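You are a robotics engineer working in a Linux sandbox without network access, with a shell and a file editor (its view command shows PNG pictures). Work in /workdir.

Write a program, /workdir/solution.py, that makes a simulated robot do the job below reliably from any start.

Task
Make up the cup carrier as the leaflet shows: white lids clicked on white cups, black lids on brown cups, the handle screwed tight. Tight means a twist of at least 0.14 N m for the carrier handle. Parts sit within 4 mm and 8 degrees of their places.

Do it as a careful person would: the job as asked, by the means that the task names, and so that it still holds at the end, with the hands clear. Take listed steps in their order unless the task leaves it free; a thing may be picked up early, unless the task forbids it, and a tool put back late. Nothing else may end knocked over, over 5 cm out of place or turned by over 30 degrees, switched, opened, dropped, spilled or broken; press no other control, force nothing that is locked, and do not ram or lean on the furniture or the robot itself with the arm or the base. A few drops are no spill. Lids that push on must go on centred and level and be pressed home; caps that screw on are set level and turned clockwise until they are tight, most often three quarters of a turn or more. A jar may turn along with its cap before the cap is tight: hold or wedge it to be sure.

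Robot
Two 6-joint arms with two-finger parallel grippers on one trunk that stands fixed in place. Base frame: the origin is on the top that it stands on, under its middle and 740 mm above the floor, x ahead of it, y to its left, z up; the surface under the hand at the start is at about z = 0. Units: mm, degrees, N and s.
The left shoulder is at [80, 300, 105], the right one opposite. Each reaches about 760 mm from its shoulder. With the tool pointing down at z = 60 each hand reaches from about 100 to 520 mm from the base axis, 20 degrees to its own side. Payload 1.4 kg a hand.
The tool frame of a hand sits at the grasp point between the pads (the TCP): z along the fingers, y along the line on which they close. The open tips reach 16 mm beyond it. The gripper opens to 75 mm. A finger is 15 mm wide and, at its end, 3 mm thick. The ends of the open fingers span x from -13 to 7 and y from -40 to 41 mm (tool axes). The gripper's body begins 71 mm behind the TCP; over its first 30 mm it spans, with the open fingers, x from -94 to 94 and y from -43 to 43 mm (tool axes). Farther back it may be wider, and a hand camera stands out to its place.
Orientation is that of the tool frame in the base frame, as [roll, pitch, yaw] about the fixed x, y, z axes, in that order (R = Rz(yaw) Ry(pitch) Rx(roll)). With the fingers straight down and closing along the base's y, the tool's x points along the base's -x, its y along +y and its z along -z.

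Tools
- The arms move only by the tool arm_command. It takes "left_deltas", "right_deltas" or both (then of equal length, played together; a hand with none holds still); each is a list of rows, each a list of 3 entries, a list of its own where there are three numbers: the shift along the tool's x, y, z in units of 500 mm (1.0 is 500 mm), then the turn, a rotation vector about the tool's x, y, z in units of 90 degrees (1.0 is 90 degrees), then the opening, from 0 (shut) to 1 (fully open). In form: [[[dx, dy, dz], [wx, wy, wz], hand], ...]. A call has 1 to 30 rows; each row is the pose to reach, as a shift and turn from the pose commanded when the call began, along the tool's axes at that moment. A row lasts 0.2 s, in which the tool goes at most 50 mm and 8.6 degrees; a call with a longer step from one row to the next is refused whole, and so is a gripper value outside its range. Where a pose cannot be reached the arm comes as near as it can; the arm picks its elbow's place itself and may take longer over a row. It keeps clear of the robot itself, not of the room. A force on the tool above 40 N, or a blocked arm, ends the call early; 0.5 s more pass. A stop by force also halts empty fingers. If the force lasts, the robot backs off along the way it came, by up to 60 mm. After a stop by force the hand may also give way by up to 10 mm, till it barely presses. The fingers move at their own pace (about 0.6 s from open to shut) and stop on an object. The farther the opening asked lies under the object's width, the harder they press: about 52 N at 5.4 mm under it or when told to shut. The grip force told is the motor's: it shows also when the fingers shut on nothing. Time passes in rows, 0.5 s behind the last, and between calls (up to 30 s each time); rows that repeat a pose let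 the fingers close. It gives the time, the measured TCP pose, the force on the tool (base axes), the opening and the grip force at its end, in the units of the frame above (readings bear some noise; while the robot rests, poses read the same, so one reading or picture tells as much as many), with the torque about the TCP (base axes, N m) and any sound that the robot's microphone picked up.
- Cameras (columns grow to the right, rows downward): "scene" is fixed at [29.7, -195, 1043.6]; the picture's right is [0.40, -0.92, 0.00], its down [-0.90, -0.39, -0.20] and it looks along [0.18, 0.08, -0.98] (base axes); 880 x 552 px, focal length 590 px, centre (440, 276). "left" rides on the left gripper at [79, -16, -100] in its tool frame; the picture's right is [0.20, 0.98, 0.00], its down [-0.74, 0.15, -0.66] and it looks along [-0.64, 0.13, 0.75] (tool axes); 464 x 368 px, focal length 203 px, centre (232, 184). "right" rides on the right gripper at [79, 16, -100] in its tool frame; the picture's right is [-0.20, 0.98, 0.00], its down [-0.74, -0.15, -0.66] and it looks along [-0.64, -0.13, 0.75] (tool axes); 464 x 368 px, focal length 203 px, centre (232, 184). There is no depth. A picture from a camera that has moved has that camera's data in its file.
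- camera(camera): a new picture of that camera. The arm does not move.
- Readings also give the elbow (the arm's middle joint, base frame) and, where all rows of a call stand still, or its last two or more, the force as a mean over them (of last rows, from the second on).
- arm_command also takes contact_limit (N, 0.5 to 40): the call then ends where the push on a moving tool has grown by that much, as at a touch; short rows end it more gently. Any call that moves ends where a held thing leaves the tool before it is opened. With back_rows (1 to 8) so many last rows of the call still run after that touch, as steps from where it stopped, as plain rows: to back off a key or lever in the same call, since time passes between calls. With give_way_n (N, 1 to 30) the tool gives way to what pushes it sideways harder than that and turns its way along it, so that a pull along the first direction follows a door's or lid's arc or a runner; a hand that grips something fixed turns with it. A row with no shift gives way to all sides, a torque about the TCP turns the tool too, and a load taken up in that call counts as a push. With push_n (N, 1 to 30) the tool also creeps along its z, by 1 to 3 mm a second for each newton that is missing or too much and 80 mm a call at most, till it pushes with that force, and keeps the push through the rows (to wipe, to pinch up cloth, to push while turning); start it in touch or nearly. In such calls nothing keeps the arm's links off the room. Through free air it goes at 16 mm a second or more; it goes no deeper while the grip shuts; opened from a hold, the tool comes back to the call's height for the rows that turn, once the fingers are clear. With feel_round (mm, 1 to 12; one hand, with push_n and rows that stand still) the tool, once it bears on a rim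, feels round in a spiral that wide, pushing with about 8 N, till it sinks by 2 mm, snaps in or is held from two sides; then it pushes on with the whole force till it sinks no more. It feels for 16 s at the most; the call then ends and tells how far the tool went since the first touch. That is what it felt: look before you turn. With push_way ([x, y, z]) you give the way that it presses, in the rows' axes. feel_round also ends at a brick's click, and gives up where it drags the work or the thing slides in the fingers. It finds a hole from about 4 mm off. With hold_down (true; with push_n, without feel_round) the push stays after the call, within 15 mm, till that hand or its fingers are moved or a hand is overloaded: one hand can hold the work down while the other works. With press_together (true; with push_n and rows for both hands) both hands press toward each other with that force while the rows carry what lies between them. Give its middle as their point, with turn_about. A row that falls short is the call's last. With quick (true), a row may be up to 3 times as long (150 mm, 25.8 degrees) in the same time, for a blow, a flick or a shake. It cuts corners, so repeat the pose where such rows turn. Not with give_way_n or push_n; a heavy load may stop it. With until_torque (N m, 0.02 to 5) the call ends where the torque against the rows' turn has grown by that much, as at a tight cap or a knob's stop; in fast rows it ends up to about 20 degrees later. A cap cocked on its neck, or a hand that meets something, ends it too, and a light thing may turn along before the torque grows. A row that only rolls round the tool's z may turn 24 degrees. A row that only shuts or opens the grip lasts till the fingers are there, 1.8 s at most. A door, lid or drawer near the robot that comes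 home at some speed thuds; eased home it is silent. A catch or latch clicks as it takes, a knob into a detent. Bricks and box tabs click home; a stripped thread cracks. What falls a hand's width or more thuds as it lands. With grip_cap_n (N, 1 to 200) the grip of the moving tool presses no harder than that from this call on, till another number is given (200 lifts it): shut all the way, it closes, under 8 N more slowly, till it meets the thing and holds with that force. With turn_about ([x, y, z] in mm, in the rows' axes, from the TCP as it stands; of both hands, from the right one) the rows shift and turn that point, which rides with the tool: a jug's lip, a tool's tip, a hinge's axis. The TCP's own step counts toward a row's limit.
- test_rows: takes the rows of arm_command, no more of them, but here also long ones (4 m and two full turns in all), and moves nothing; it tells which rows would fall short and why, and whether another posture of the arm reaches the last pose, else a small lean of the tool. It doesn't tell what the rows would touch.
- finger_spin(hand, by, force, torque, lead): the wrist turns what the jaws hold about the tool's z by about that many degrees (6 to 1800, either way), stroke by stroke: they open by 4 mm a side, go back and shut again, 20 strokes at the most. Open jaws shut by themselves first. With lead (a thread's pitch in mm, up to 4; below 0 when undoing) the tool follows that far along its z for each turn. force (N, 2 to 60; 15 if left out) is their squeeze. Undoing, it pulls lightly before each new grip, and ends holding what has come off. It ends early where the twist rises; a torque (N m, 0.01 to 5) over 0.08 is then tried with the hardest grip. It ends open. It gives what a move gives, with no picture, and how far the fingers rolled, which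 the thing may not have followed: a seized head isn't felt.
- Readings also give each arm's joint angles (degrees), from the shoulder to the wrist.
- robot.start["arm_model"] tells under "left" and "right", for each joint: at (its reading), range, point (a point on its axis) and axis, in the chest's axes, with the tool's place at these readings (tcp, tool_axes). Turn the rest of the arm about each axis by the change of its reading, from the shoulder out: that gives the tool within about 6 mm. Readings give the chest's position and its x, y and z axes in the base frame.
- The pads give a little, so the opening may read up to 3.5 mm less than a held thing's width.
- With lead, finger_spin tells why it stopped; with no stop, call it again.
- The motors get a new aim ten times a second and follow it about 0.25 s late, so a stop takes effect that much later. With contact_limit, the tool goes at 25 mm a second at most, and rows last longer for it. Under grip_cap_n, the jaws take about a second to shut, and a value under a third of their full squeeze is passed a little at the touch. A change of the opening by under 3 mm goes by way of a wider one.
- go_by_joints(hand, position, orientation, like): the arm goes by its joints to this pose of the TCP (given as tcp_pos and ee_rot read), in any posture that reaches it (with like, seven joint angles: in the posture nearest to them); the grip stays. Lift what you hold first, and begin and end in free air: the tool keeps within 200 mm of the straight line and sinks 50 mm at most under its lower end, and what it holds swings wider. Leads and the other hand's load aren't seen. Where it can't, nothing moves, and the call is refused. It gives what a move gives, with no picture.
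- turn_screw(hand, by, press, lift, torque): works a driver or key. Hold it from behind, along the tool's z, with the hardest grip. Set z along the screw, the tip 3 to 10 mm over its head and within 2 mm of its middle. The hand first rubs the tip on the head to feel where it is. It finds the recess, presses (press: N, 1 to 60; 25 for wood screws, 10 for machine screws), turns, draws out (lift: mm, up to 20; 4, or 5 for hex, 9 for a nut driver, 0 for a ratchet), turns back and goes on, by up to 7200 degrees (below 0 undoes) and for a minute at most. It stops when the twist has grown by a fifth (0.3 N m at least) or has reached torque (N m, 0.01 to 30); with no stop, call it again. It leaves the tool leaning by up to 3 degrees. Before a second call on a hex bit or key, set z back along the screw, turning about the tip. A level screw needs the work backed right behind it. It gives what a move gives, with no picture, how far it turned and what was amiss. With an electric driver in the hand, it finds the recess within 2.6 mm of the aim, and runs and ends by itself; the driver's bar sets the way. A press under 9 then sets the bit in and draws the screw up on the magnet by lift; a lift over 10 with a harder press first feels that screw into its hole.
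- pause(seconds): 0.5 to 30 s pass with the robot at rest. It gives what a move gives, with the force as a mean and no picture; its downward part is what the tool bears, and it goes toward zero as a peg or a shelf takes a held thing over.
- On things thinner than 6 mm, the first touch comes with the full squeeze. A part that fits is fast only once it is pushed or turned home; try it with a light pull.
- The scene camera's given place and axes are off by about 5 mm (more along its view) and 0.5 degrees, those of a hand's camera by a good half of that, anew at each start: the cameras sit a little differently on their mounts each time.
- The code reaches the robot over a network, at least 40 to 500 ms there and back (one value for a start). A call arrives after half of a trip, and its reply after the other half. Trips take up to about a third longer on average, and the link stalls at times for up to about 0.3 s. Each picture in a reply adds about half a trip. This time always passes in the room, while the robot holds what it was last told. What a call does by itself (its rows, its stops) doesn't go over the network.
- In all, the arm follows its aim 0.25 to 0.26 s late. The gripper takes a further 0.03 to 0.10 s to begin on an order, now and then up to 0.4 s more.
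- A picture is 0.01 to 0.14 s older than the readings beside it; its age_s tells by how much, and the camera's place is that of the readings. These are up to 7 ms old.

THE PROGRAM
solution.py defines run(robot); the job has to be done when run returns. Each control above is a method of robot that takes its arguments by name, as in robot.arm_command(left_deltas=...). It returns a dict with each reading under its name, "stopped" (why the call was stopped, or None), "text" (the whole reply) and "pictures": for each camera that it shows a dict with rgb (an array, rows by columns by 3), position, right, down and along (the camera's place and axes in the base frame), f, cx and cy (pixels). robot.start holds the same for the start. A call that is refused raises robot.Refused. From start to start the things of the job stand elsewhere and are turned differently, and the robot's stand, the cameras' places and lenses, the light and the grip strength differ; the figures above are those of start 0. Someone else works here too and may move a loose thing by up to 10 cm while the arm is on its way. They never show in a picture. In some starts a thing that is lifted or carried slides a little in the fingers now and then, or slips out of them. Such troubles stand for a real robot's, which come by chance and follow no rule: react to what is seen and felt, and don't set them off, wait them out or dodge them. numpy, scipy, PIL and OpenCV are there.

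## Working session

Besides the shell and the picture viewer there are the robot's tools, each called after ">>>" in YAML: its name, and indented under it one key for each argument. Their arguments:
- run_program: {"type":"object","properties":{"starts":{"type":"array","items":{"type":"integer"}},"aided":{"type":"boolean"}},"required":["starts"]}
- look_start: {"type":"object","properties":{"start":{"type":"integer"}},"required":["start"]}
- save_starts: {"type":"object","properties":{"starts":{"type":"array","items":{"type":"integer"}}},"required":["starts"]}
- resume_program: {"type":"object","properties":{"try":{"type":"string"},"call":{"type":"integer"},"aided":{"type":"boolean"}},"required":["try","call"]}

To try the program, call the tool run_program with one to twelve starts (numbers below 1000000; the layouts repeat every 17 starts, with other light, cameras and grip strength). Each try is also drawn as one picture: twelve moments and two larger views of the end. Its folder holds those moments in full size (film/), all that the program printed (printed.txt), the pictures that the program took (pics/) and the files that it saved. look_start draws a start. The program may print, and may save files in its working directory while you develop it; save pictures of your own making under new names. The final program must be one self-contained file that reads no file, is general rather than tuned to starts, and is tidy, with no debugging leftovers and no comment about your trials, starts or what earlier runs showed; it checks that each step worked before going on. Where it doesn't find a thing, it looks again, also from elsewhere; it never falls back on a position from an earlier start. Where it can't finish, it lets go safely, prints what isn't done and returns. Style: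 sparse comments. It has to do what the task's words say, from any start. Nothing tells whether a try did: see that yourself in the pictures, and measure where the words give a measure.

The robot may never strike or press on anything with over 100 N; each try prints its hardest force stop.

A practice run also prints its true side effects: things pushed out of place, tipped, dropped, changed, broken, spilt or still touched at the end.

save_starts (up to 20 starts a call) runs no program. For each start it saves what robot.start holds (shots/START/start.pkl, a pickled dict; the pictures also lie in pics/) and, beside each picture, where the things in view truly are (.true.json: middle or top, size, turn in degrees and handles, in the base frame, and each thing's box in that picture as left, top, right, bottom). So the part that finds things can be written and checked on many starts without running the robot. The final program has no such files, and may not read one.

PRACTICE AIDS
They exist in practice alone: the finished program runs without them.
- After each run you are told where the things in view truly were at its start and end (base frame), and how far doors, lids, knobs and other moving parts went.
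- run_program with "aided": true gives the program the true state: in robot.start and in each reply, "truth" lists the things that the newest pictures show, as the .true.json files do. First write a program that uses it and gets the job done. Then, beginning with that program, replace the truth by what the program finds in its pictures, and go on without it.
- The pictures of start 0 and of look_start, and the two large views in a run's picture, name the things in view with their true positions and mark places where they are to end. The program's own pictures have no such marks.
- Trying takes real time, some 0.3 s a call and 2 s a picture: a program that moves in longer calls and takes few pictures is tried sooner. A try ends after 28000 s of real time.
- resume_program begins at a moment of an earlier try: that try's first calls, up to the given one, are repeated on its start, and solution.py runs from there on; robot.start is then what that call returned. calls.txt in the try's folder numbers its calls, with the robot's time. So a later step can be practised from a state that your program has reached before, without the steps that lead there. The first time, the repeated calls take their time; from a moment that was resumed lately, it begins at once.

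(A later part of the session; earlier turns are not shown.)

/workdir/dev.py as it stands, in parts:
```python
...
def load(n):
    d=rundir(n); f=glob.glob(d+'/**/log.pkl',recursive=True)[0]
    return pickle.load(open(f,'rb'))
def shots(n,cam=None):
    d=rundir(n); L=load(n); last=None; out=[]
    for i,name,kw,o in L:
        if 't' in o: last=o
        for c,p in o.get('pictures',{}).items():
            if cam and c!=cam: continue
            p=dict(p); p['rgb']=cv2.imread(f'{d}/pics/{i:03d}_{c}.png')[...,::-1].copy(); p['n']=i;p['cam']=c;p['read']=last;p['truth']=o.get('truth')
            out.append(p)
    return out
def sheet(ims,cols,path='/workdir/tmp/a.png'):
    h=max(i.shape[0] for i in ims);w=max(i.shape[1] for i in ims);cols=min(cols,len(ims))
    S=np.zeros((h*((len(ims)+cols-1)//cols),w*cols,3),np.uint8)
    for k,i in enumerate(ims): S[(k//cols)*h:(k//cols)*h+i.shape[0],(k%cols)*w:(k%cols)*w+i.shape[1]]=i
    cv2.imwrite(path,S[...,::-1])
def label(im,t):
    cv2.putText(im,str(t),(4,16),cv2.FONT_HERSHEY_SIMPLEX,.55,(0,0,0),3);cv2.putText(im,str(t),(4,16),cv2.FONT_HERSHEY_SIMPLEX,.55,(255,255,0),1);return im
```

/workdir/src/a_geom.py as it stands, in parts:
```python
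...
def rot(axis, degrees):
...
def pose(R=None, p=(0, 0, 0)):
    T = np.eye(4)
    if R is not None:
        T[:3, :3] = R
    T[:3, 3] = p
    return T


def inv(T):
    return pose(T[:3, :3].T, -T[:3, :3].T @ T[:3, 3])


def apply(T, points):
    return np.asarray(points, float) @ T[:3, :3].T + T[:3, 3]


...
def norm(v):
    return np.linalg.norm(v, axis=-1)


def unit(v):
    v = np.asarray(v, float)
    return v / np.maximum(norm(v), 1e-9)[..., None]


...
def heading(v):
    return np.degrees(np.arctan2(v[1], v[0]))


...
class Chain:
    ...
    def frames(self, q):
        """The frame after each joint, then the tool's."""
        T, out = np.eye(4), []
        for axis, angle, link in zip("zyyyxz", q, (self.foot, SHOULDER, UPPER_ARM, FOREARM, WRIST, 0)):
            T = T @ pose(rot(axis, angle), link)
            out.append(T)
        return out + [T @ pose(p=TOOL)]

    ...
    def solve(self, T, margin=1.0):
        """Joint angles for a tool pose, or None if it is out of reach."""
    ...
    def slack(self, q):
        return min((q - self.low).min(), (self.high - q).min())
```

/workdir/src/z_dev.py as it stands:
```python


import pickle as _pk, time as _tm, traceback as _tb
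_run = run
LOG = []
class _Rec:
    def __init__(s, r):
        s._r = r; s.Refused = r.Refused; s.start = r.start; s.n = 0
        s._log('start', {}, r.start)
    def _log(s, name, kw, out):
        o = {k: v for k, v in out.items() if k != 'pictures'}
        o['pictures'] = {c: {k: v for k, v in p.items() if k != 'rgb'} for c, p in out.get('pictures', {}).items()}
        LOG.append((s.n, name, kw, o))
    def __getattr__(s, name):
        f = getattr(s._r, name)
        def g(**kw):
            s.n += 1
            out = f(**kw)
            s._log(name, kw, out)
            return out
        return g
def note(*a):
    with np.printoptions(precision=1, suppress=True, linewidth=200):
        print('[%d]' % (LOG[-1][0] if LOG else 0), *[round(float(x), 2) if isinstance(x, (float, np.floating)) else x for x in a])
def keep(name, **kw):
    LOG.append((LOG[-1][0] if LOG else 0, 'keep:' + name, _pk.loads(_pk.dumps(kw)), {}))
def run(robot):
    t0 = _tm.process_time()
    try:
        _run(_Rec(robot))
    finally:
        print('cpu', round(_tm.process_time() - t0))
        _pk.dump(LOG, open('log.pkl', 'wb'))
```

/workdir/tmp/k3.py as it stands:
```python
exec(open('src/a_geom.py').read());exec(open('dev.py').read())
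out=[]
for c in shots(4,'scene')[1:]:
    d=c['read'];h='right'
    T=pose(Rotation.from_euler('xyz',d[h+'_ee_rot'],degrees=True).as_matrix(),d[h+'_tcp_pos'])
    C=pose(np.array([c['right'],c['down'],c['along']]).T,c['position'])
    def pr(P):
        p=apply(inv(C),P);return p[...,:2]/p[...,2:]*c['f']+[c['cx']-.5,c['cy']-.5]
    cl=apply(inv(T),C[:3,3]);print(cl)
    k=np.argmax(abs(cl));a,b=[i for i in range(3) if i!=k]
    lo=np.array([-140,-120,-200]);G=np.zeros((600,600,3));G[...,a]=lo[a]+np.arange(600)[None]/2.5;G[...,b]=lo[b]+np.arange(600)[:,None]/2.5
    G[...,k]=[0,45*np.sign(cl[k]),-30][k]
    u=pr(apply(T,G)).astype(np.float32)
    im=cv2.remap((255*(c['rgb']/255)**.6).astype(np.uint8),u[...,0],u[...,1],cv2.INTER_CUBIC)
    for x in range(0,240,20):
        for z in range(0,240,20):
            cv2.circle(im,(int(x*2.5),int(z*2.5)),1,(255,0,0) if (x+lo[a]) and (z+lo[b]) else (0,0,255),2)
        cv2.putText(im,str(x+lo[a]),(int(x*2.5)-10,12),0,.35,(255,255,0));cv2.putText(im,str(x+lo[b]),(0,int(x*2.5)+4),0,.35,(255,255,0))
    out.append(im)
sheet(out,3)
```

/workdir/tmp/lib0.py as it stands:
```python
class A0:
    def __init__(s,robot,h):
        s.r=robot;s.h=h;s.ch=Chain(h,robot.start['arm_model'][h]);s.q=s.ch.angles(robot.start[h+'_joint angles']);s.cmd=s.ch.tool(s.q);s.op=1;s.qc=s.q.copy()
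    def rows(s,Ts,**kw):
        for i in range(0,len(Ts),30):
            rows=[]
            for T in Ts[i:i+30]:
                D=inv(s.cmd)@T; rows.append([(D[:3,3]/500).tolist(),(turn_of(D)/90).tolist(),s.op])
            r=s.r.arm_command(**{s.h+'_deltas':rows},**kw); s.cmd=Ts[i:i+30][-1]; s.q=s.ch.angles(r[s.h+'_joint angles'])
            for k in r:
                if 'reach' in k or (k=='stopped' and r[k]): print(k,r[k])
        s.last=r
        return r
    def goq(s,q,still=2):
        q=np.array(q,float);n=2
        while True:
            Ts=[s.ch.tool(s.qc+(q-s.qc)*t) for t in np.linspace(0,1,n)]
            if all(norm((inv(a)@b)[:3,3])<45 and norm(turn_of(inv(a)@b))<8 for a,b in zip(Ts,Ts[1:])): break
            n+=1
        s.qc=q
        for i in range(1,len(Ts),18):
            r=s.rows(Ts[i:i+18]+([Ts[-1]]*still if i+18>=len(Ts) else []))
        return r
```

View /workdir/tmp/a.png

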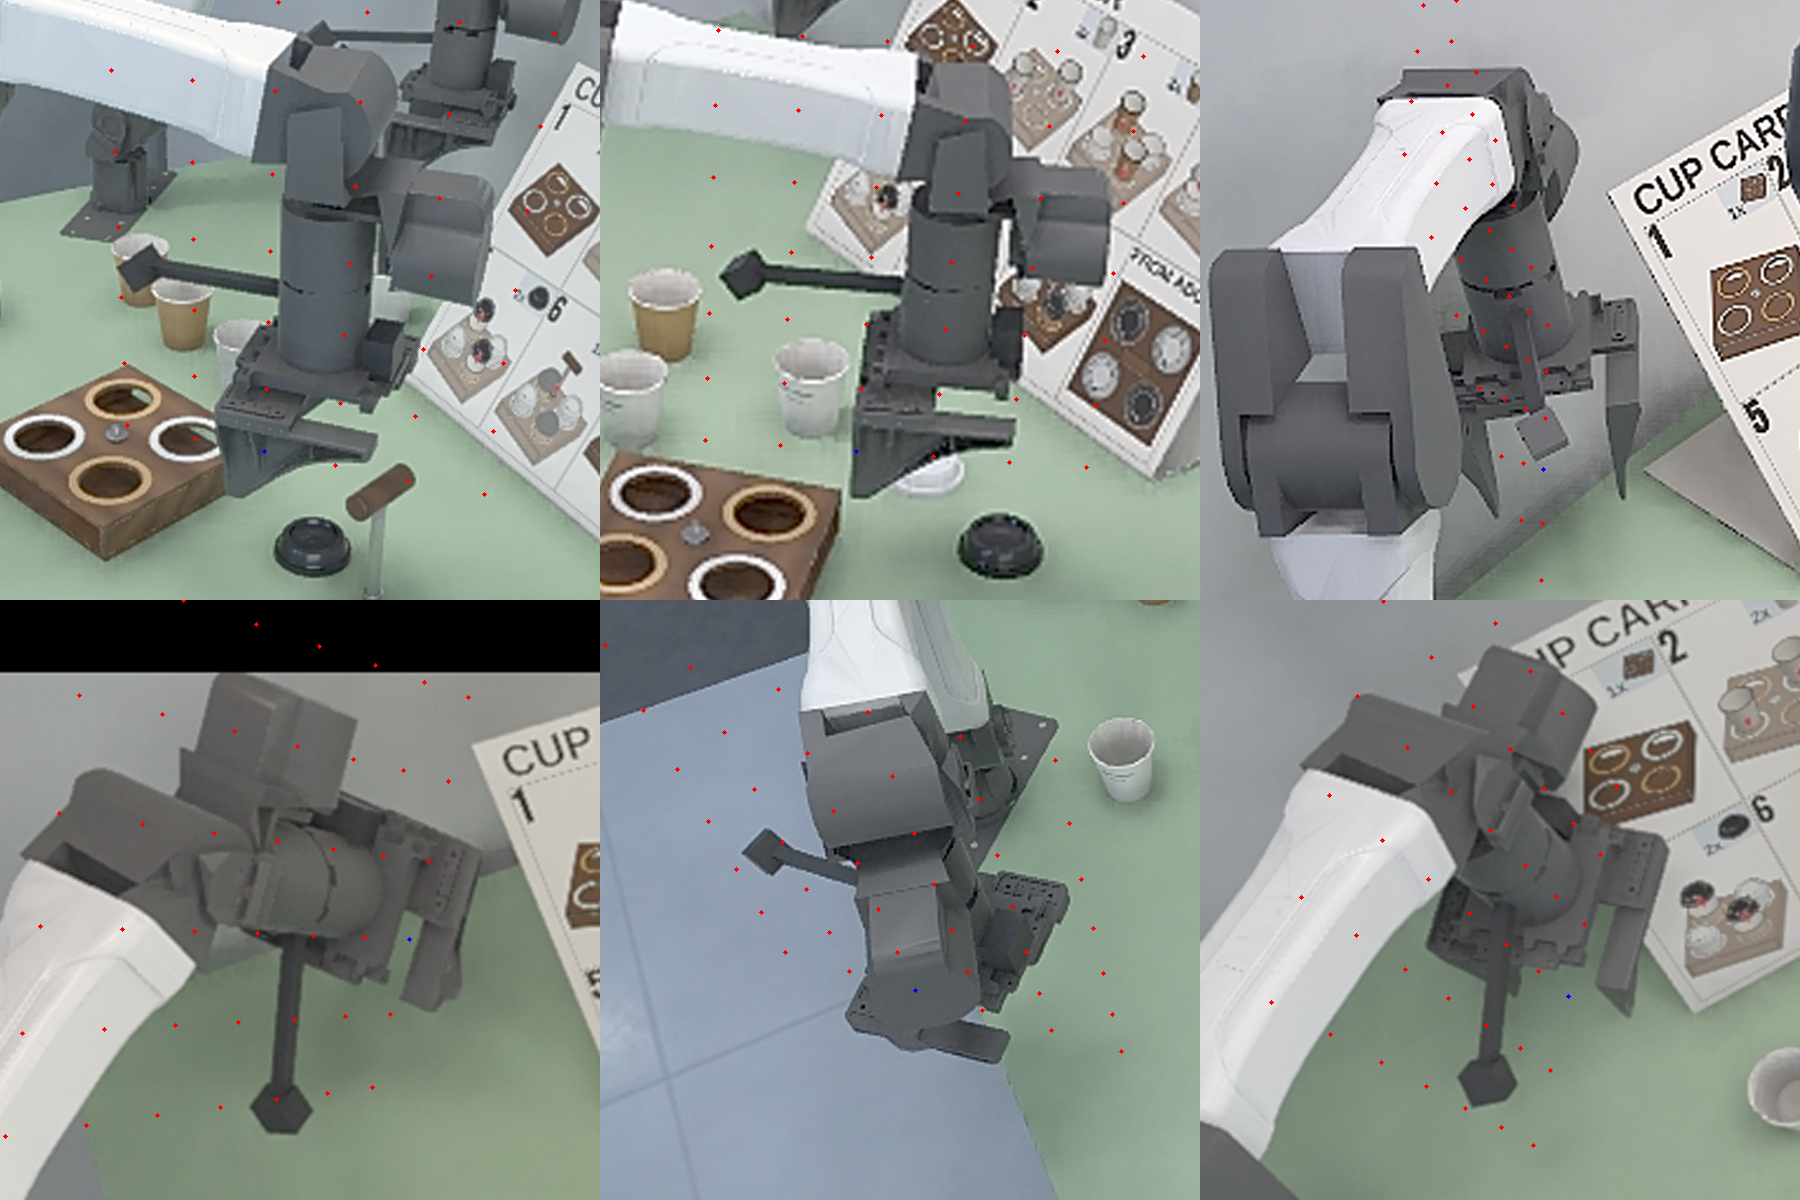

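```bash
cd /workdir; ls runs/004_start10 runs/004_start10/pics | tr '\n' ' '; python3 - <<'E'
s=open('dev.py').read()
s=s.replace("last=None; out=[]","last=None; out=[]; files={c:sorted(glob.glob(f'{d}/pics/*_{c}.png'),key=lambda f:int(os.path.basename(f).split('_')[0])) for c in ('scene','left','right')}")
s=s.replace("cv2.imread(f'{d}/pics/{i:03d}_{c}.png')","cv2.imread(files[c].pop(0))")
open('dev.py','w').write(s)
E
rm tmp/a.png; python3 tmp/k3.py
```

```text
runs/004_start10: calls.txt film film.png log.pkl pics printed.txt solution.py  runs/004_start10/pics: 000_left.json 000_left.png 000_right.json 000_right.png 000_scene.json 000_scene.png 004_scene.json 004_scene.png 008_scene.json 008_scene.png 012_scene.json 012_scene.png 016_scene.json 016_scene.png 020_scene.json 020_scene.png 022_scene.json 022_scene.png [ -39.19 -446.4   -34.58]
[-33.83 448.97 -35.42]
[-491.35   15.9   -36.89]
[403.06  -3.04 -39.56]
[-46.09   4.41 298.33]
[-44.47   4.2  298.31]
```

View /workdir/tmp/a.png

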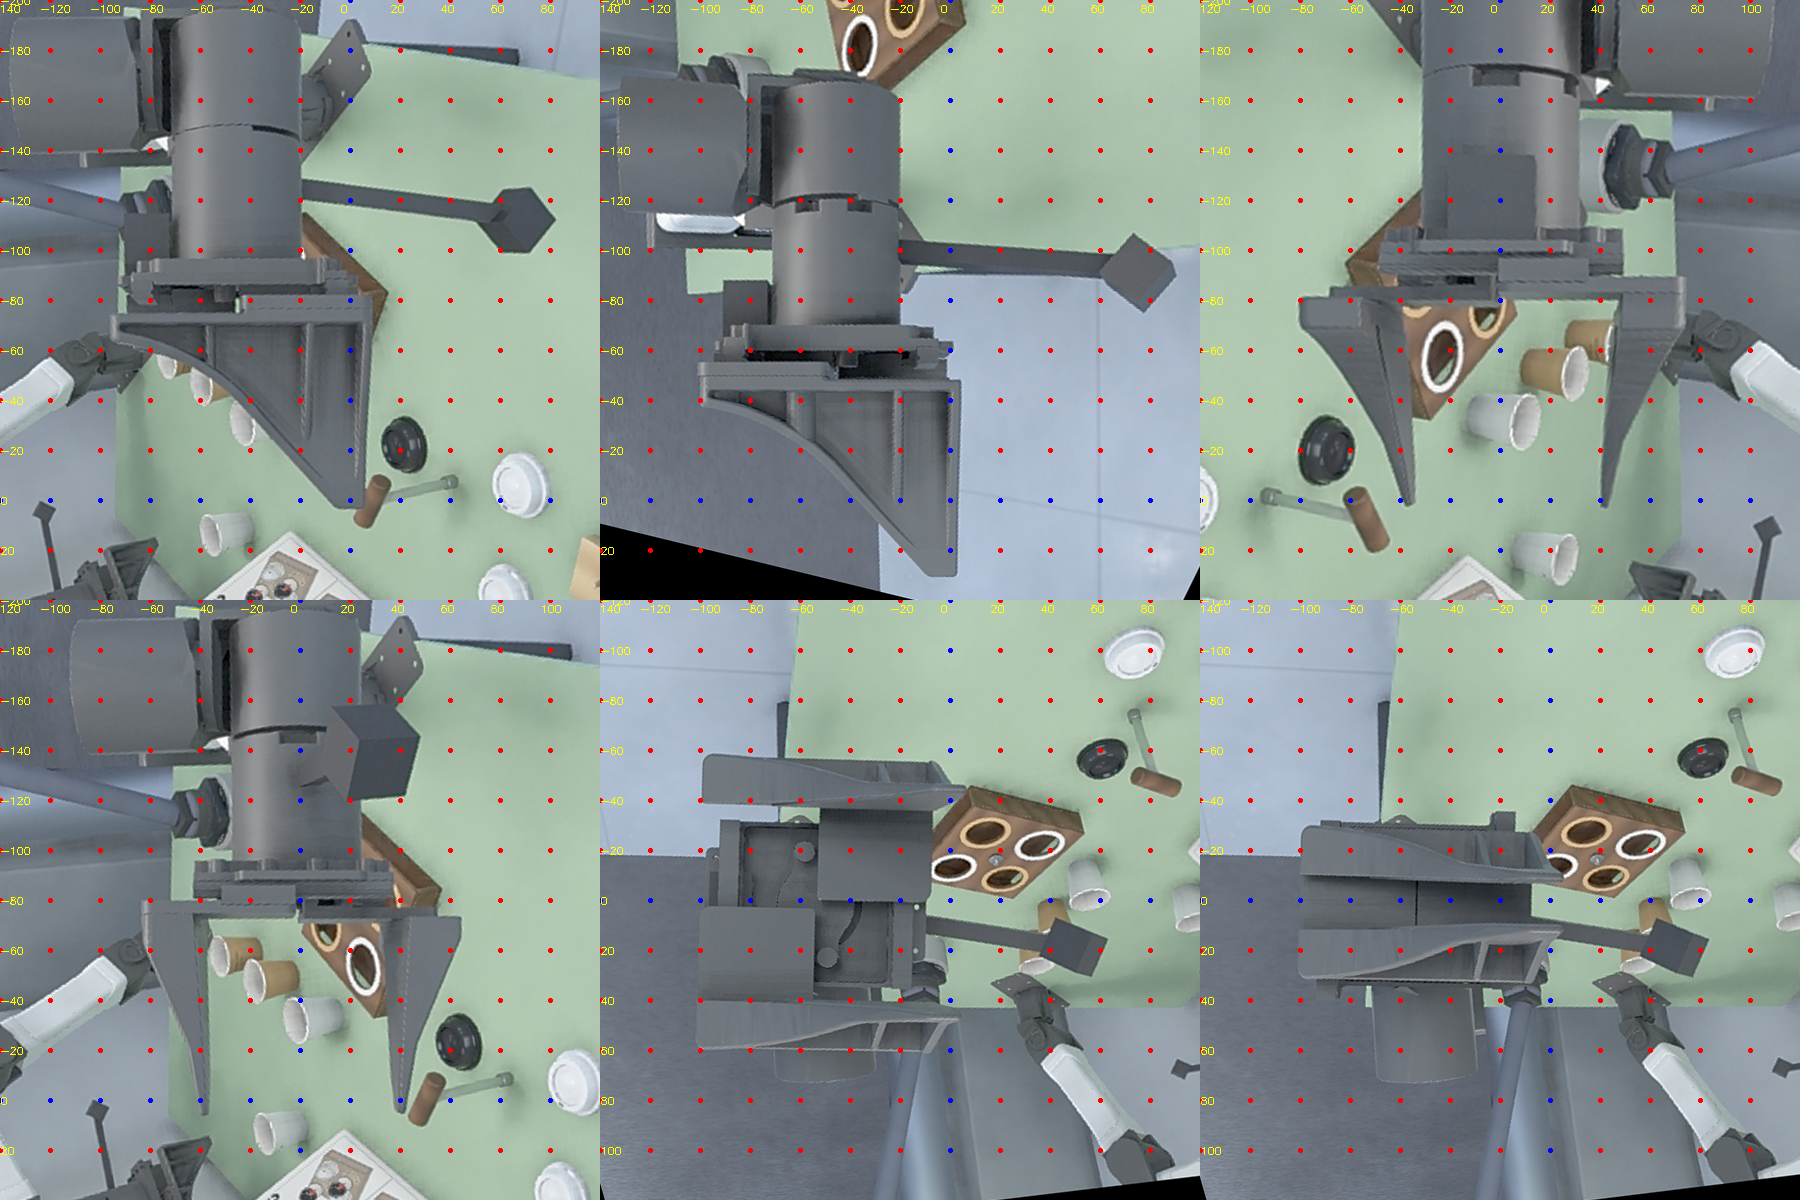

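```bash
cd /workdir
cat > src/b_body.py <<'E'


# ---------------------------------------------------------------- clearance

FINGER_BALLS = np.array([(x, y, z, r) for xs, y, z, r in (
    ((-2.5, 3.5), 1.5, 13.5, 2.5), ((-11, -4, 3.5), 2.2, 4, 3), ((-21, -9, 2.5), 3.2, -8, 4),
    ((-32, -16, 1), 5.5, -22, 6), ((-50, -34, -18, -2), 8.5, -38, 9),
    ((-85, -65, -45, -25, -5), 12, -57, 12)) for x in xs], float)
PALM_BALLS = np.array([(x, y, -76, 14) for x in (-80, -56, -32, -8) for y in (-30, -10, 10, 30)]
                      + [(-44, 0, z, 31) for z in (-110, -140, -168)] + [(-82, 0, -92, 16)], float)
CAMERA_BALLS = np.array([(79, 16, -102, 19), (50, 12, -104, 8), (25, 9, -105, 8), (0, 6, -107, 8)], float)
LINK_BALLS = {
    3: np.array([(-52, 0, 74, 32), (-78, 0, 74, 32), (-35, 0, 35, 28), (0, 0, 0, 42)], float),
    2: np.array([(-60, 0, z, 36) for z in range(10, 240, 45)] + [(0, 0, 0, 45)], float),
    1: np.array([(0, 0, z, 36) for z in range(90, 260, 45)], float)}
FINGER_COUNT = 2 * len(FINGER_BALLS)
HAND_COUNT = FINGER_COUNT + len(PALM_BALLS) + len(CAMERA_BALLS)


def moved(T, balls):
    return np.c_[apply(T, balls[:, :3]), balls[:, 3]]


def hand_balls(side, opening):
    finger = FINGER_BALLS + [0, opening / 2, 0, 0]
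    camera = CAMERA_BALLS * [1, 1 if side == "right" else -1, 1, 1]
    return np.vstack([finger, finger * [1, -1, 1, 1], PALM_BALLS, camera])


def outside(excess):
    return norm(np.maximum(excess, 0)) + np.minimum(excess.max(-1), 0)


def to_box(p, half, low, high):
    return outside(np.abs(p - [0, 0, (low + high) / 2]) - [half[0], half[1], (high - low) / 2])


def to_cylinder(p, radius, low, high):
    return outside(np.stack([np.hypot(p[..., 0], p[..., 1]) - radius,
                             np.abs(p[..., 2] - (low + high) / 2) - (high - low) / 2], -1))
E
cat >> tmp/lib0.py <<'E'
def clearance(ch,h,q,truth,op=75):
    F=ch.frames(q);B=np.vstack([moved(F[-1],hand_balls(h,op))]+[moved(F[k],b) for k,b in LINK_BALLS.items()])
    P=B[:,:3];d=P[:,2].copy()
    d=np.minimum(d,to_cylinder(P,60,0,900))
    d[:HAND_COUNT]=np.minimum(d[:HAND_COUNT],to_cylinder(P[:HAND_COUNT]-ch.foot,90,0,400))
    for t in truth:
        p=apply(inv(pose(rot('z',t['yaw']),[*t['centre'][:2],0])),P);s=np.array(t['size'])
        if t['name']=='leaflet':
            e=np.maximum(to_box(p,s/2,0,265),-(p[:,1]+96.5)*.89+p[:,2]*.45);e=np.minimum(e,110-p[:,1])
        else: e=to_box(p,s/2,0,s[2])
        d=np.minimum(d,e)
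    return (d-B[:,3]).min()
def mount(h):
    s=1 if h=='right' else -1
    return pose(Rotation.from_euler('xyz',[-41.08,0,90+11.72*s],degrees=True).as_matrix(),[78.8,16.4*s,-100])
def safe_go(a,q,truth):
    def ok(p,r): return min(clearance(a.ch,a.h,p+(r-p)*t,truth) for t in np.linspace(0,1,25))>20
    if ok(a.qc,q): a.goq(q);return True
    for k in range(200):
        u=np.array([0,-1,-.3,0,0,0])*np.random.uniform(5,35)
        v1=a.qc+u+np.random.randn(6)*3;v2=q+u+np.random.randn(6)*3
        if a.ch.slack(v1)>2 and a.ch.slack(v2)>2 and min(v1[2],v2[2])>28 and ok(a.qc,v1) and ok(v1,v2) and ok(v2,q):
            a.goq(v1,0);a.goq(v2,0);a.goq(q);return True
    return False
E
cat > tmp/e2.py <<'E'
def run(robot):
    tr=robot.start['truth'];get=lambda n:[t for t in tr if n in t['name']]
    c=np.array(get('cup carrier')[0]['centre'])
    h='right' if c[1]<0 else 'left';a=A0(robot,h);ch=a.ch;rng=np.random.default_rng(int(c[0]))
    a.goq(a.qc+[0,-15,-5,-10,0,0])
    def view(P,dist,tilt,roll,side,fov):
        for k in range(5000):
            az=heading(P-ch.foot)
            R=rot('z',az)@rot('y',180-rng.uniform(*tilt))@rot('x',rng.uniform(-side,side))@rot('z',rng.uniform(-roll,roll))
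            ray=unit([rng.uniform(-fov,fov),rng.uniform(-.5,-.15),1])*rng.uniform(*dist)
            T=pose(R,P-R@apply(mount(h),ray));q=ch.solve(T,3)
            if q is not None and q[2]>30 and clearance(ch,h,q,tr)>24 and safe_go(a,q,tr):
                keep('cmd',q=q);note(q,a.q-q);robot.camera(camera=h);return
        note('no view')
    for i in range(28): view(c+[0,0,12],(170,300),(-15,35),100,25,.35)
    if abs(c[0]-369)<2:
      for t in get('lid')[:2]+get('handle')+get('tasting')[:1]+get('block')+get('cup carrier'):
        view(np.array(t['centre']),(60,120) if 'lid' in t['name'] or 'tast' in t['name'] else (90,160),(-10,50),100,50,.5)
        view(np.array(t['centre']),(60,130) if 'lid' in t['name'] or 'tast' in t['name'] else (90,180),(30,60),100,50,.5)
E
cat src/a_geom.py src/b_body.py tmp/lib0.py tmp/e2.py src/z_dev.py > solution.py
```

```text
(no output)
```

>>> run_program:
  starts: [8,14,7]
  aided: true

```text
start 8: the program ran to its end; ended at 182 s after 93 calls; force stops 0; side effects: none; picture: runs/005_start8/film.png
truly, at the start (base frame, mm): cup carrier middle [369.0, -173.0, 24.0], turned 166.0 degrees; tasting cup middle [225.0, -347.0, 29.0], turned 160.0 degrees; tasting cup middle [141.0, -200.0, 29.0], turned -63.0 degrees; tasting cup middle [220.0, 16.0, 29.0], turned -176.0 degrees; tasting cup middle [133.0, -54.0, 29.0], turned 47.0 degrees; sip lid middle [527.0, -252.0, 9.0], turned -30.0 degrees; sip lid middle [344.0, -480.0, 9.0], turned 89.0 degrees; sip lid middle [453.0, -601.0, 9.0], turned -43.0 degrees; sip lid middle [503.0, -368.0, 9.0], turned -70.0 degrees; carrier handle middle [437.0, -488.0, 55.0], turned 50.0 degrees; leaflet middle [545.0, 8.0, 133.0], turned -38.0 degrees; peg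 block middle [583.0, -463.0, 13.0], turned -45.0 degrees
truly, at the end (base frame, mm): cup carrier middle [369.0, -173.0, 24.0], turned 166.0 degrees; tasting cup middle [225.0, -347.0, 29.0], turned 160.0 degrees; tasting cup middle [141.0, -200.0, 29.0], turned -63.0 degrees; tasting cup middle [220.0, 16.0, 29.0], turned -176.0 degrees; tasting cup middle [133.0, -54.0, 29.0], turned 47.0 degrees; sip lid middle [527.0, -252.0, 9.0], turned -30.0 degrees; sip lid middle [344.0, -480.0, 9.0], turned 89.0 degrees; sip lid middle [453.0, -601.0, 9.0], turned -43.0 degrees; sip lid middle [503.0, -368.0, 9.0], turned -70.0 degrees; carrier handle middle [437.0, -488.0, 55.0], turned 50.0 degrees; leaflet middle [545.0, 8.0, 133.0], turned -38.0 degrees; peg block middle [583.0, -463.0, 13.0], turned -45.0 degrees
-0.6 -0.5  0.5]
[12] [ 30.6 -17.7 111.5  59.2  -4.5 -18.8] [ 0.3  0.4 -0.5  0.5  0.4 -0.1]
[14] [  18.1  -10.5  106.5   70.6   -4.7 -101.7] [ 0.4 -0.5  0.7 -0.5  0.1  0.4]
[16] [ 31.   23.2  75.6  81.4   9.9 -28.4] [-0.2 -0.9  0.9 -0.7 -0.6 -0.5]
[18] [13.6  8.8 98.6 69.3  4.5 65.6] [ 0.3  0.7 -0.4  0.4  0.3 -0.2]
[20] [  4.8  13.1  98.6  59.1 -11.1  73.9] [ 0.4 -0.6 -0.1  0.7  0.8 -0.4]
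[22] [ 23.   -8.5 108.8  61.4  -0.9 -36.5] [-0.2  0.5 -0.5 -0.2 -0.3  0.6]
[24] [ 17.9 -22.7 131.1  55.1 -10.1 -99.9] [ 0.5  0.5 -0.4  0.4  0.6  0.7]
[26] [ 32.6  15.   92.7  60.1  13.8 -49.5] [-0.2 -0.5  0.5 -0.4 -0.2 -0.2]
[28] [ 27.9  19.3  77.9  81.1   2.4 -70.3] [ 0.2 -0.5  0.5 -0.3  0.4  0.5]
[31] [-11.9   2.5  99.7  70.  -30.4  37.2] [ 0.4  0.6 -0.5  0.5  0.7 -0.1]
[34] [ 35.3 -14.2 125.9  40.8   2.8 -59. ] [-0.2  0.6 -0.6  0.7 -0.3  0.6]
[36] [39.5 17.5 90.6 63.5 25.  35. ] [-0.2 -0.6  0.6 -0.3 -0.5 -0.6]
[38] [  9.9   6.3 101.8  64.4 -14.2  64. ] [ 0.3  0.7 -0.6 -0.2  0.6 -0.3]
[40] [ 18.7 -12.5 110.1  58.5 -15.2 -49.7] [-0.1  0.6 -0.5  0.5  0.4  0.4]
[42] [39.8 18.  84.  72.8 18.9 55.6] [-0.3 -0.9  0.8 -0.7 -0.6 -0.6]
[44] [55.5 13.4 89.  82.2 27.2 14.1] [-0.2  0.8 -0.4 -0.3 -0.4  0.4]
[46] [ 12.  -22.5 111.8  64.9  -6.2  56.2] [ 0.4  0.6 -0.6  0.5  0.5 -0.6]
[48] [ 36.4  15.6  95.8  63.1  20.8 -42.4] [-0.3 -0.6  0.7  0.2 -0.6  0.3]
[50] [  1.  -14.1 121.8  49.7 -17.6  52.8] [ 0.3  0.6 -0.7  0.7  0.6 -0.5]
[52] [  1.2 -23.8 131.1  43.3 -22.   56.4] [ 0.1  0.6 -0.8  0.8  0.7 -0.4]
[54] [ 26.  -14.6 104.4  60.7  14.5  85.2] [-0.1 -0.7  0.7 -0.3 -0.2 -0. ]
[56] [ 35.2  -0.2  98.6  75.5  11.1 -28.5] [-0.4 -0.5  0.3 -0.3  0.3  0.4]
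[58] [ 31.4  -0.4 111.3  41.1   9.9  23. ] [ 0.3 -0.2 -0.8  0.9  0.3 -0.4]
[62] [16.2 46.1 64.4 49.4 47.6 53. ] [-0.3 -1.1  0.3 -0.5  0.3  0.2]
[66] [  1.2  27.4  97.3  20.3 -39.6 -46.5] [-0.2 -1.  -0.3  0.5  0.2 -0.3]
[70] [-26.3  -1.9 132.4   5.6   3.1  -3.7] [-0.  -0.4 -0.2  0.1 -0.2 -0.2]
[72] [-35.8  -7.3 143.6  -9.4 -20.6 -11.6] [ 0.6  0.6 -0.4  0.8  1.   0.2]
[76] [-13.9  42.1  60.4  67.8  17.8 -23.1] [ 0.2 -0.8 -0.3 -0.7  0.  -0.4]
[80] [-24.4 -17.9 152.5  -8.8 -15.6 -79.5] [ 0.  -0.5 -0.3 -1.   0.2 -0.1]
[81] no view
[81] no view
[84] [-20.2  49.6  48.7  51.9   1.9  26.4] [-0.3 -1.4  1.1 -0.5  0.1 -0.1]
[86] [-20.3  23.1 104.8  -2.6 -20.9  -1. ] [-0.1  0.7  0.   0.2  0.4  0.4]
[88] [ 32.3 -15.2 136.6  11.5  11.1   9.7] [-0.3  0.5 -0.7  0.  -0.3 -0.3]
[92] [  0.2  -5.  124.   55.8 -56.4 -79.2] [ 0.4 -0.8 -0.4 -0.3  0.6  0. ]
cpu 26

start 14: the program ran to its end; ended at 103 s after 62 calls; force stops 0; side effects: none; picture: runs/005_start14/film.png
truly, at the start (base frame, mm): cup carrier middle [346.0, -191.0, 24.0], turned -45.0 degrees; tasting cup middle [479.0, -90.0, 29.0], turned 82.0 degrees; tasting cup middle [263.0, -51.0, 29.0], turned -127.0 degrees; tasting cup middle [181.0, -250.0, 29.0], turned 9.0 degrees; tasting cup middle [114.0, -18.0, 29.0], turned 11.0 degrees; sip lid middle [555.0, -239.0, 9.0], turned 2.0 degrees; sip lid middle [426.0, -482.0, 9.0], turned 131.0 degrees; sip lid middle [576.0, -533.0, 9.0], turned 155.0 degrees; sip lid middle [689.0, -346.0, 9.0], turned 177.0 degrees; carrier handle middle [517.0, -319.0, 55.0], turned -8.0 degrees; leaflet middle [556.0, 60.0, 133.0], turned -44.0 degrees
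truly, at the end (base frame, mm): cup carrier middle [346.0, -191.0, 24.0], turned -45.0 degrees; tasting cup middle [479.0, -90.0, 29.0], turned 82.0 degrees; tasting cup middle [263.0, -51.0, 29.0], turned -127.0 degrees; tasting cup middle [181.0, -250.0, 29.0], turned 9.0 degrees; sip lid middle [555.0, -239.0, 9.0], turned 2.0 degrees; sip lid middle [426.0, -482.0, 9.0], turned 131.0 degrees; sip lid middle [576.0, -533.0, 9.0], turned 155.0 degrees; sip lid middle [689.0, -346.0, 9.0], turned 177.0 degrees; carrier handle middle [517.0, -319.0, 55.0], turned -8.0 degrees; leaflet middle [556.0, 60.0, 133.0], turned -44.0 degrees; peg block middle [619.0, -428.0, 13.0], turned -45.0 degrees
[2] [ 39.8   5.7  97.2  82.    4.5 -65.2] [-0.1 -0.6  0.5 -0.5 -0.3  0.3]
[5] [ 37.5  -4.8 108.8  66.4  25.9  76.5] [ 0.3  0.5 -0.5  0.6 -0.4 -0.3]
[7] [ -4.5 -12.  104.8  77.2 -21.5  29.2] [ 0.4  0.5  0.4 -0.3  0.9  0.3]
[9] [ 35.1  18.8  81.6  82.9   3.3 -38.1] [-0.1 -0.6  0.7 -0.4 -0.2  0.5]
[11] [ -6.    3.2  95.8  77.4 -17.8 -48.6] [ 0.3  0.7 -0.6  0.2  0.6  0.2]
[13] [16.2  4.7 89.1 83.   1.5 95.3] [-0.2 -0.6  0.9 -0.6 -0.4 -0.5]
[15] [ 38.6   5.5 103.2  69.6  25.  -21.5] [-0.2 -0.3 -0.4  0.2 -0.4  0.3]
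[17] [ 36.3 -13.3 117.5  52.5  14.7  61.7] [ 0.2  0.3 -0.2  0.3  0.5 -0.5]
[19] [  8.6  18.7  86.1  81.  -17.7 -49.3] [ 0.2 -1.1  1.1 -0.7  0.4  0.3]
[21] [  9.7   6.6  92.5  74.4 -13.7 -23.4] [-0.3  0.5 -0.3  0.1 -0.4 -0.4]
[23] [-17.    3.4 106.1  61.5 -36.7  56.6] [ 0.3  0.6 -0.3  0.4  0.7 -0.7]
[25] [  5.9   8.4  91.   80.8 -15.2 -45.6] [-0.2 -0.3  0.2 -0.  -0.4  0.3]
[27] [ -4.1  15.9  94.6  81.4 -15.1  39.2] [ 0.2 -0.4 -0.4 -0.2  0.  -0.5]
[29] [  5.2  -4.6 108.2  58.2  -9.8  71.8] [-0.3  0.5 -0.3  0.5 -0.6 -0.4]
[31] [ -6.9  -3.3  93.5  84.6 -19.8  12.4] [ 0.3 -0.8  0.8 -0.3  0.7  0.4]
[33] [   1.5   -1.5  103.4   67.9  -18.5 -102.4] [-0.2 -0.6 -0.2  0.3 -0.2  0.4]
[37] [  3.4 -22.8 118.7  60.5  -4.3  20.4] [-0.2  0.  -0.1 -0.6 -0.1 -0.5]
[39] [ 18.4   7.5 102.5  67.2   4.4  77.3] [-0.3 -0.9  0.9 -0.4 -0.3 -0.6]
[42] [ -9.6 -15.  111.   83.  -26.3 -92.2] [ 0.6  0.2 -0.3 -0.5  0.9  0.7]
[44] [ 58.4   6.6 112.2  62.5  30.9  -8.5] [-0.  -0.6 -0.   0.  -0.4 -0.4]
[46] [ 34.  -13.4 110.6  60.4  30.2 100.1] [ 0.5  0.2  0.4  0.4  0.4 -0.6]
[49] [  3.6  -4.8 113.7  50.7 -26.1 -66.5] [ 0.3 -0.4 -0.3  0.5  0.6  0.6]
[51] [-13.4   9.3  93.5  80.7 -26.7 -60.7] [ 0.4 -0.5  0.5 -0.1  0.6 -0.6]
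[53] [  4.8  10.5  82.6  81.1 -13.4 -79.3] [-0.2 -0.4  0.6 -0.2 -0.4  0.4]
[55] [ 29.2 -18.1 123.6  47.8   7.1 -27.9] [-0.4  0.7 -0.9  0.6 -0.6 -0.6]
[57] [23.1 -2.5 93.  68.8  1.8 74.2] [ 0.3 -0.5  0.6 -0.4  0.4 -0.5]
[59] [ 10.5 -14.5 122.5  54.4   1.2  59.3] [ 0.6  0.1 -0.3  0.5  0.6  0.3]
[61] [ 18.  -35.6 132.9  50.3  -0.3  55.9] [-0.5  0.3 -0.7  0.7  0.3  0.1]
cpu 3

start 7: the program ran to its end; ended at 88 s after 58 calls; force stops 0; side effects: none; picture: runs/005_start7/film.png
truly, at the start (base frame, mm): cup carrier middle [383.0, 150.0, 24.0], turned 86.0 degrees; tasting cup middle [152.0, 169.0, 29.0], turned 31.0 degrees; tasting cup middle [530.0, 250.0, 29.0], turned -40.0 degrees; tasting cup middle [695.0, 264.0, 29.0], turned -98.0 degrees; tasting cup middle [373.0, 399.0, 29.0], turned 163.0 degrees; sip lid middle [31.0, 136.0, 9.0], turned 133.0 degrees; sip lid middle [243.0, 34.0, 9.0], turned -170.0 degrees; sip lid middle [53.0, -130.0, 9.0], turned -177.0 degrees; sip lid middle [232.0, -104.0, 9.0], turned -54.0 degrees; carrier handle middle [142.0, -20.0, 55.0], turned 24.0 degrees; leaflet middle [535.0, -65.0, 133.0], turned -132.0 degrees; peg block middle [113.0, -50.0, 13.0], turned -119.0 degrees
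truly, at the end (base frame, mm): cup carrier middle [383.0, 150.0, 24.0], turned 86.0 degrees; tasting cup middle [152.0, 169.0, 29.0], turned 31.0 degrees; tasting cup middle [530.0, 250.0, 29.0], turned -40.0 degrees; tasting cup middle [695.0, 264.0, 29.0], turned -98.0 degrees; tasting cup middle [373.0, 399.0, 29.0], turned 163.0 degrees; sip lid middle [31.0, 136.0, 9.0], turned 133.0 degrees; sip lid middle [243.0, 34.0, 9.0], turned -170.0 degrees; sip lid middle [53.0, -130.0, 9.0], turned -177.0 degrees; sip lid middle [232.0, -104.0, 9.0], turned -54.0 degrees; carrier handle middle [142.0, -20.0, 55.0], turned 24.0 degrees; leaflet middle [535.0, -65.0, 133.0], turned -132.0 degrees; peg block middle [113.0, -50.0, 13.0], turned -119.0 degrees
[2] [-31.6 -24.2 119.6  69.2  -3.7  88.5] [ 0.2  0.6 -0.6  0.1  0.2 -0.5]
[4] [ 10.1  -7.9 117.3  59.8  34.1   4.5] [-0.2 -0.3  0.5  0.5 -0.6  0.6]
[6] [-59.  -11.7 113.3  62.5 -21.6  38.8] [ 0.3  0.2  0.6 -0.5  0.4 -0.3]
[8] [-32.2   2.5  94.8  58.8 -13.2 -66.2] [-0.3 -0.6  0.8  0.4 -0.6  0.4]
[10] [  0.3 -10.9 124.1  56.1  24.  -48.5] [-0.1  0.4 -0.7  0.2 -0.3 -0.2]
[12] [ -9.2   8.8 101.8  61.9   4.8 -36.2] [ 0.3 -0.3  0.3 -0.   0.4 -0.2]
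[14] [-38.4 -10.4 110.8  61.3 -13.1 -49. ] [ 0.3  0.6 -0.5 -0.8  0.4  0.5]
[16] [-37.3   0.7 111.5  50.7 -25.6 -31.4] [-0.2 -0.2 -0.7  0.5  0.5 -0.4]
[18] [-42.   16.1  87.   68.3 -24.6  12.5] [ 0.2 -0.6  0.7 -0.4 -0.4 -0.6]
[20] [-33.6  -7.2 102.3  79.5  -6.1  67.8] [-0.4  0.4 -0.5 -0.2 -0.4 -0.5]
[23] [-16.2  -2.3  98.6  74.9   4.1 -63.7] [-0.1 -0.6  0.6  0.3 -0.4  0.4]
[25] [-32.    4.8  85.   80.7  -7.6  18.1] [ 0.2 -0.5  0.7 -0.4  0.4 -0.6]
[27] [-23.8  15.4  87.7  73.8   9.8  51.9] [ 0.1 -0.8 -0.1  0.1 -0.2 -0.3]
[29] [-37.8  -4.  112.9  64.2  -5.6  68. ] [ 0.3  0.6 -0.6  0.3  0.4 -0.4]
[31] [-16.5  29.   76.   77.6   7.4 -22.5] [-0.3 -0.7  0.7 -0.3 -0.6  0.2]
[33] [ -8.3   2.2 104.9  54.9  31.3  34.2] [-0.3  0.6 -0.6  0.3 -0.6 -0.5]
[35] [-22.8  26.7  70.7  81.4  -5.3 -28.5] [ 0.3 -0.7  0.7 -0.5  0.3  0.5]
[37] [ -6.8   7.7 101.4  59.9  10.8 -72.2] [-0.2  0.9 -0.9  0.6 -0.4  0.7]
[39] [-17.6  25.3  63.5  85.   18.1   0.1] [ 0.3 -0.8  0.9 -0.7 -0.4 -0.4]
[41] [-34.4  -9.  116.7  42.5  -7.1  67.2] [ 0.2  0.4 -0.4  0.3  0.4 -0.6]
[43] [-10.9   5.2 104.1  55.4  28.3  35.5] [-0.3 -0.6  0.7 -0.5 -0.5  0.3]
[45] [ -1.1 -12.6 107.6  67.8  33.9  15.9] [-0.2  0.4 -0.4 -0.6 -0.4  0.3]
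[47] [-22.2  25.8  73.7  84.  -10.1 -73.9] [ 0.2 -1.1  1.1 -0.6  0.3  0.1]
[49] [-8.1 -5.4 92.7 71.5 17.8 36.6] [-0.3  0.4 -0.4  0.3 -0.6 -0.3]
[51] [-39.8  -6.3 116.6  51.2 -27.8 -97.7] [ 0.2  0.  -0.5  0.4  0.3  0.4]
[53] [-17.1  19.8  80.1  74.6  -0.9   1. ] [-0.  -0.6  0.5 -0.3 -0.1 -0.3]
[55] [-33.5  14.9  92.9  55.  -22.7  10.7] [ 0.2  0.9 -1.   1.   0.4 -0.5]
[57] [-10.2  24.4  78.9  71.3  15.6 -17.8] [-0.3 -0.5  0.4 -0.2 -0.5  0.1]
cpu 1
```

```bash
cd /workdir; sed -i "s|^def rundir.*|def rundir(n): return glob.glob(f'/workdir/runs/{int(n):03d}_*')[0] if isinstance(n,int) else f'/workdir/runs/{int(n[0]):03d}_start{n[1]}'|" dev.py; cat > tmp/k4.py <<'E'
exec(open('src/a_geom.py').read());exec(open('dev.py').read())
S=shots((5,8),'right')[-10:]
sheet([label(s['rgb'],i) for i,s in enumerate(S)],4)
E
python3 tmp/k4.py
```

```text
(no output)
```

View /workdir/tmp/a.png

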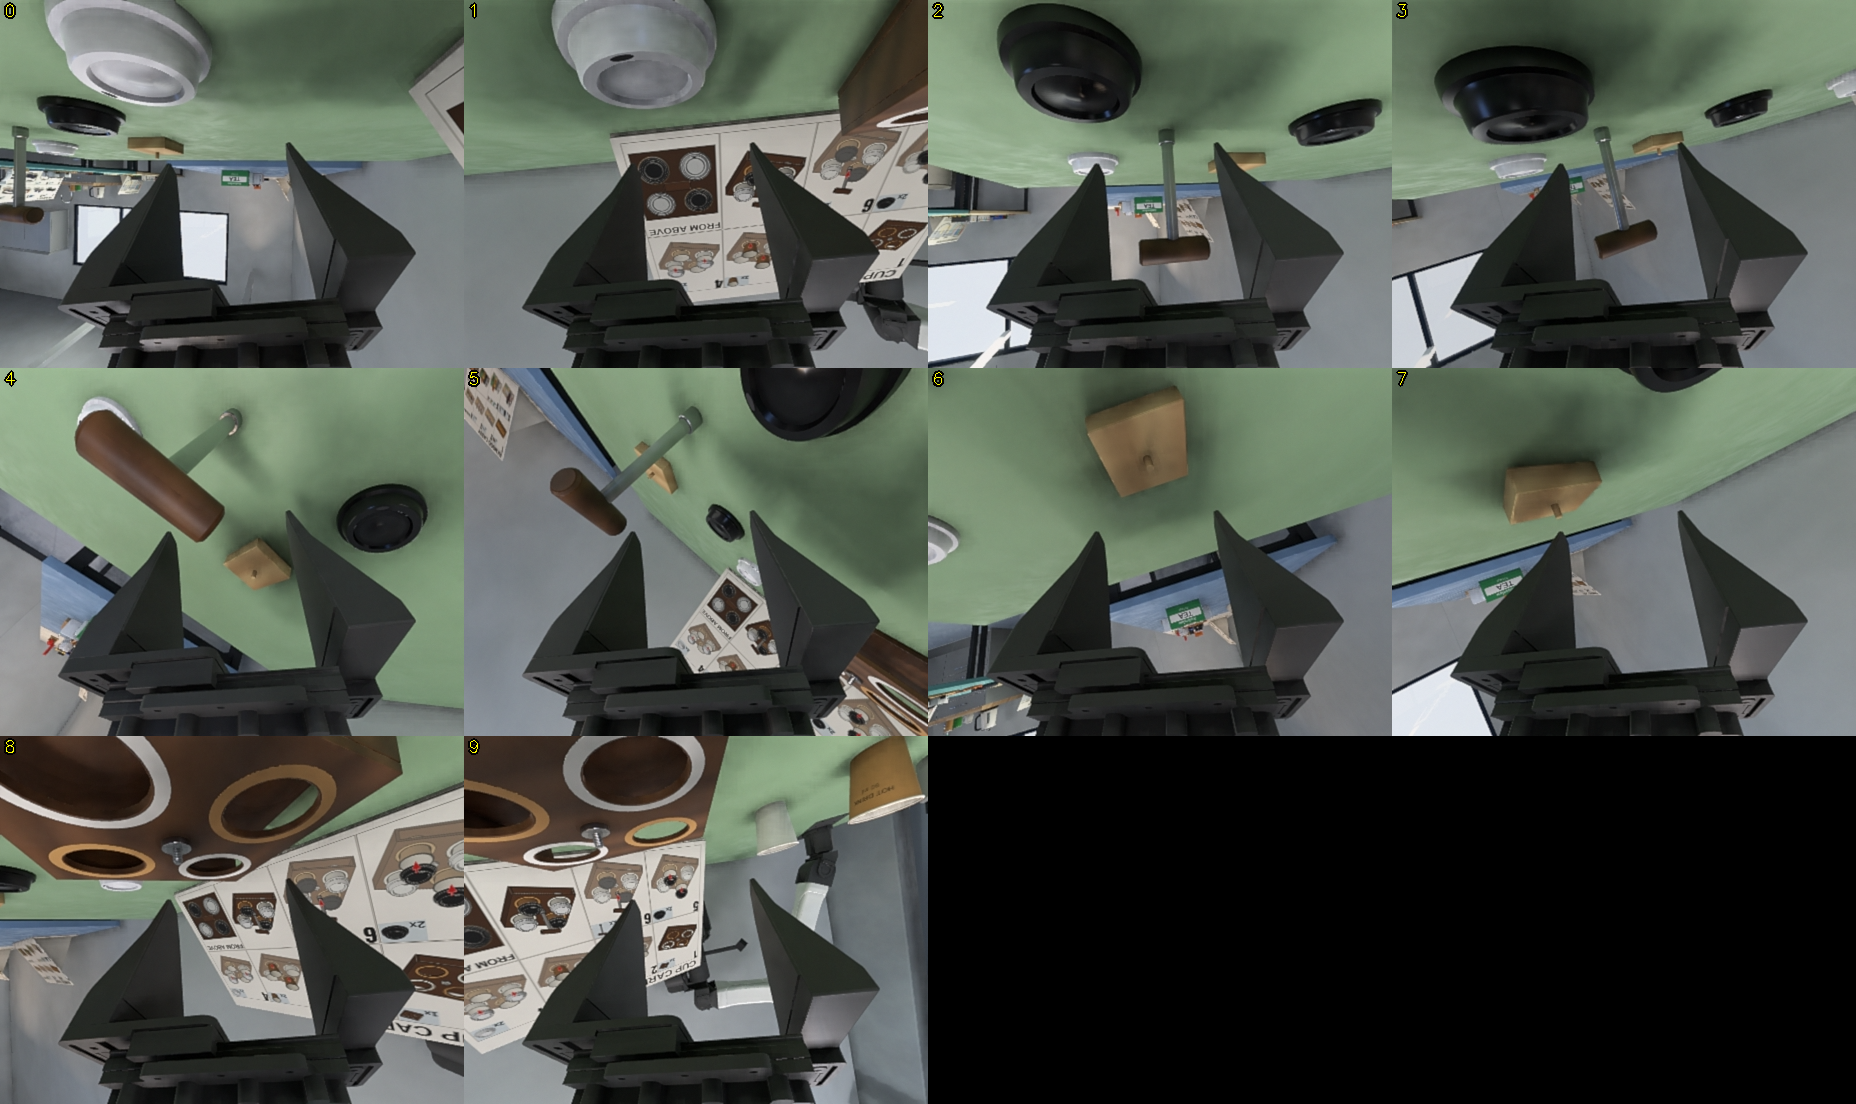

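```bash
cd /workdir; cat > tmp/k5.py <<'E'
exec(open('src/a_geom.py').read());exec(open('dev.py').read())
out=[]
def chroma(im):
    L=np.log(cv2.GaussianBlur(im.astype(np.float32),(0,0),.8)+6);return L[...,0]-L[...,1],L[...,2]-L[...,1],L
ims=[pickle.load(open(f'shots/{s}/start.pkl','rb'))['pictures'][c]['rgb'] for s,c in ((0,'scene'),(3,'scene'),(9,'scene'),(11,'scene'),(15,'scene'),(1,'right'),(6,'right'),(10,'right'),(13,'right'))]
ims+=[shots((5,s),h)[3]['rgb'] for s,h in ((8,'right'),(14,'right'),(7,'left'))]
for im in ims:
    a,b,L=chroma(im)
    g=(a<-.08)&(b<-.05)
    print(np.median(im[g],0),np.median(a[g]).round(2),np.median(b[g]).round(2),np.percentile(a[g],[2,98]),np.percentile(b[g],[2,98]),np.exp(np.percentile(L[g][:,1],[2,98])-np.median(L[g][:,1])))
    P=np.full((300,300,3),(90,60,110),np.uint8)
    u=np.clip(110+a*200,0,299).astype(int);v=np.clip(80-b*200,0,299).astype(int)
    H=np.zeros((300,300));np.add.at(H,(v,u),1)
    P[v,u]=im;P[H<4]=(90,60,110)
    P[80,::4]=255;P[::4,110]=255
    out.append(np.hstack([cv2.resize(im,(300,300),interpolation=cv2.INTER_AREA),P]))
sheet(out,3)
E
python3 tmp/k5.py
```

```text
[112. 131.  99.] -0.14 -0.26 [-0.19 -0.09] [-0.29 -0.19] [0.6  1.17]
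[114. 136. 112.] -0.16 -0.18 [-0.2  -0.12] [-0.2  -0.12] [0.58 1.14]
[ 93. 118. 104.] -0.22 -0.11 [-0.27 -0.19] [-0.15 -0.07] [0.63 1.18]
[141. 164. 135.] -0.14 -0.19 [-0.21 -0.1 ] [-0.22 -0.09] [0.4  1.22]
[120. 156. 132.] -0.24 -0.15 [-0.28 -0.2 ] [-0.18 -0.11] [0.56 1.19]
[156. 179. 138.] -0.14 -0.25 [-0.18 -0.1 ] [-0.29 -0.14] [0.33 1.07]
[149. 172. 140.] -0.14 -0.2 [-0.17 -0.09] [-0.23 -0.1 ] [0.35 1.1 ]
[130. 170. 144.] -0.26 -0.15 [-0.3  -0.24] [-0.18 -0.11] [0.52 1.1 ]
[159. 176. 141.] -0.1 -0.21 [-0.13 -0.08] [-0.24 -0.18] [0.64 1.08]
[123. 147. 116.] -0.17 -0.22 [-0.19 -0.1 ] [-0.24 -0.07] [0.3  1.14]
[108. 136. 113.] -0.22 -0.17 [-0.24 -0.16] [-0.2  -0.08] [0.36 1.3 ]
[107. 138. 118.] -0.24 -0.16 [-0.28 -0.17] [-0.18 -0.07] [0.23 1.16]
```

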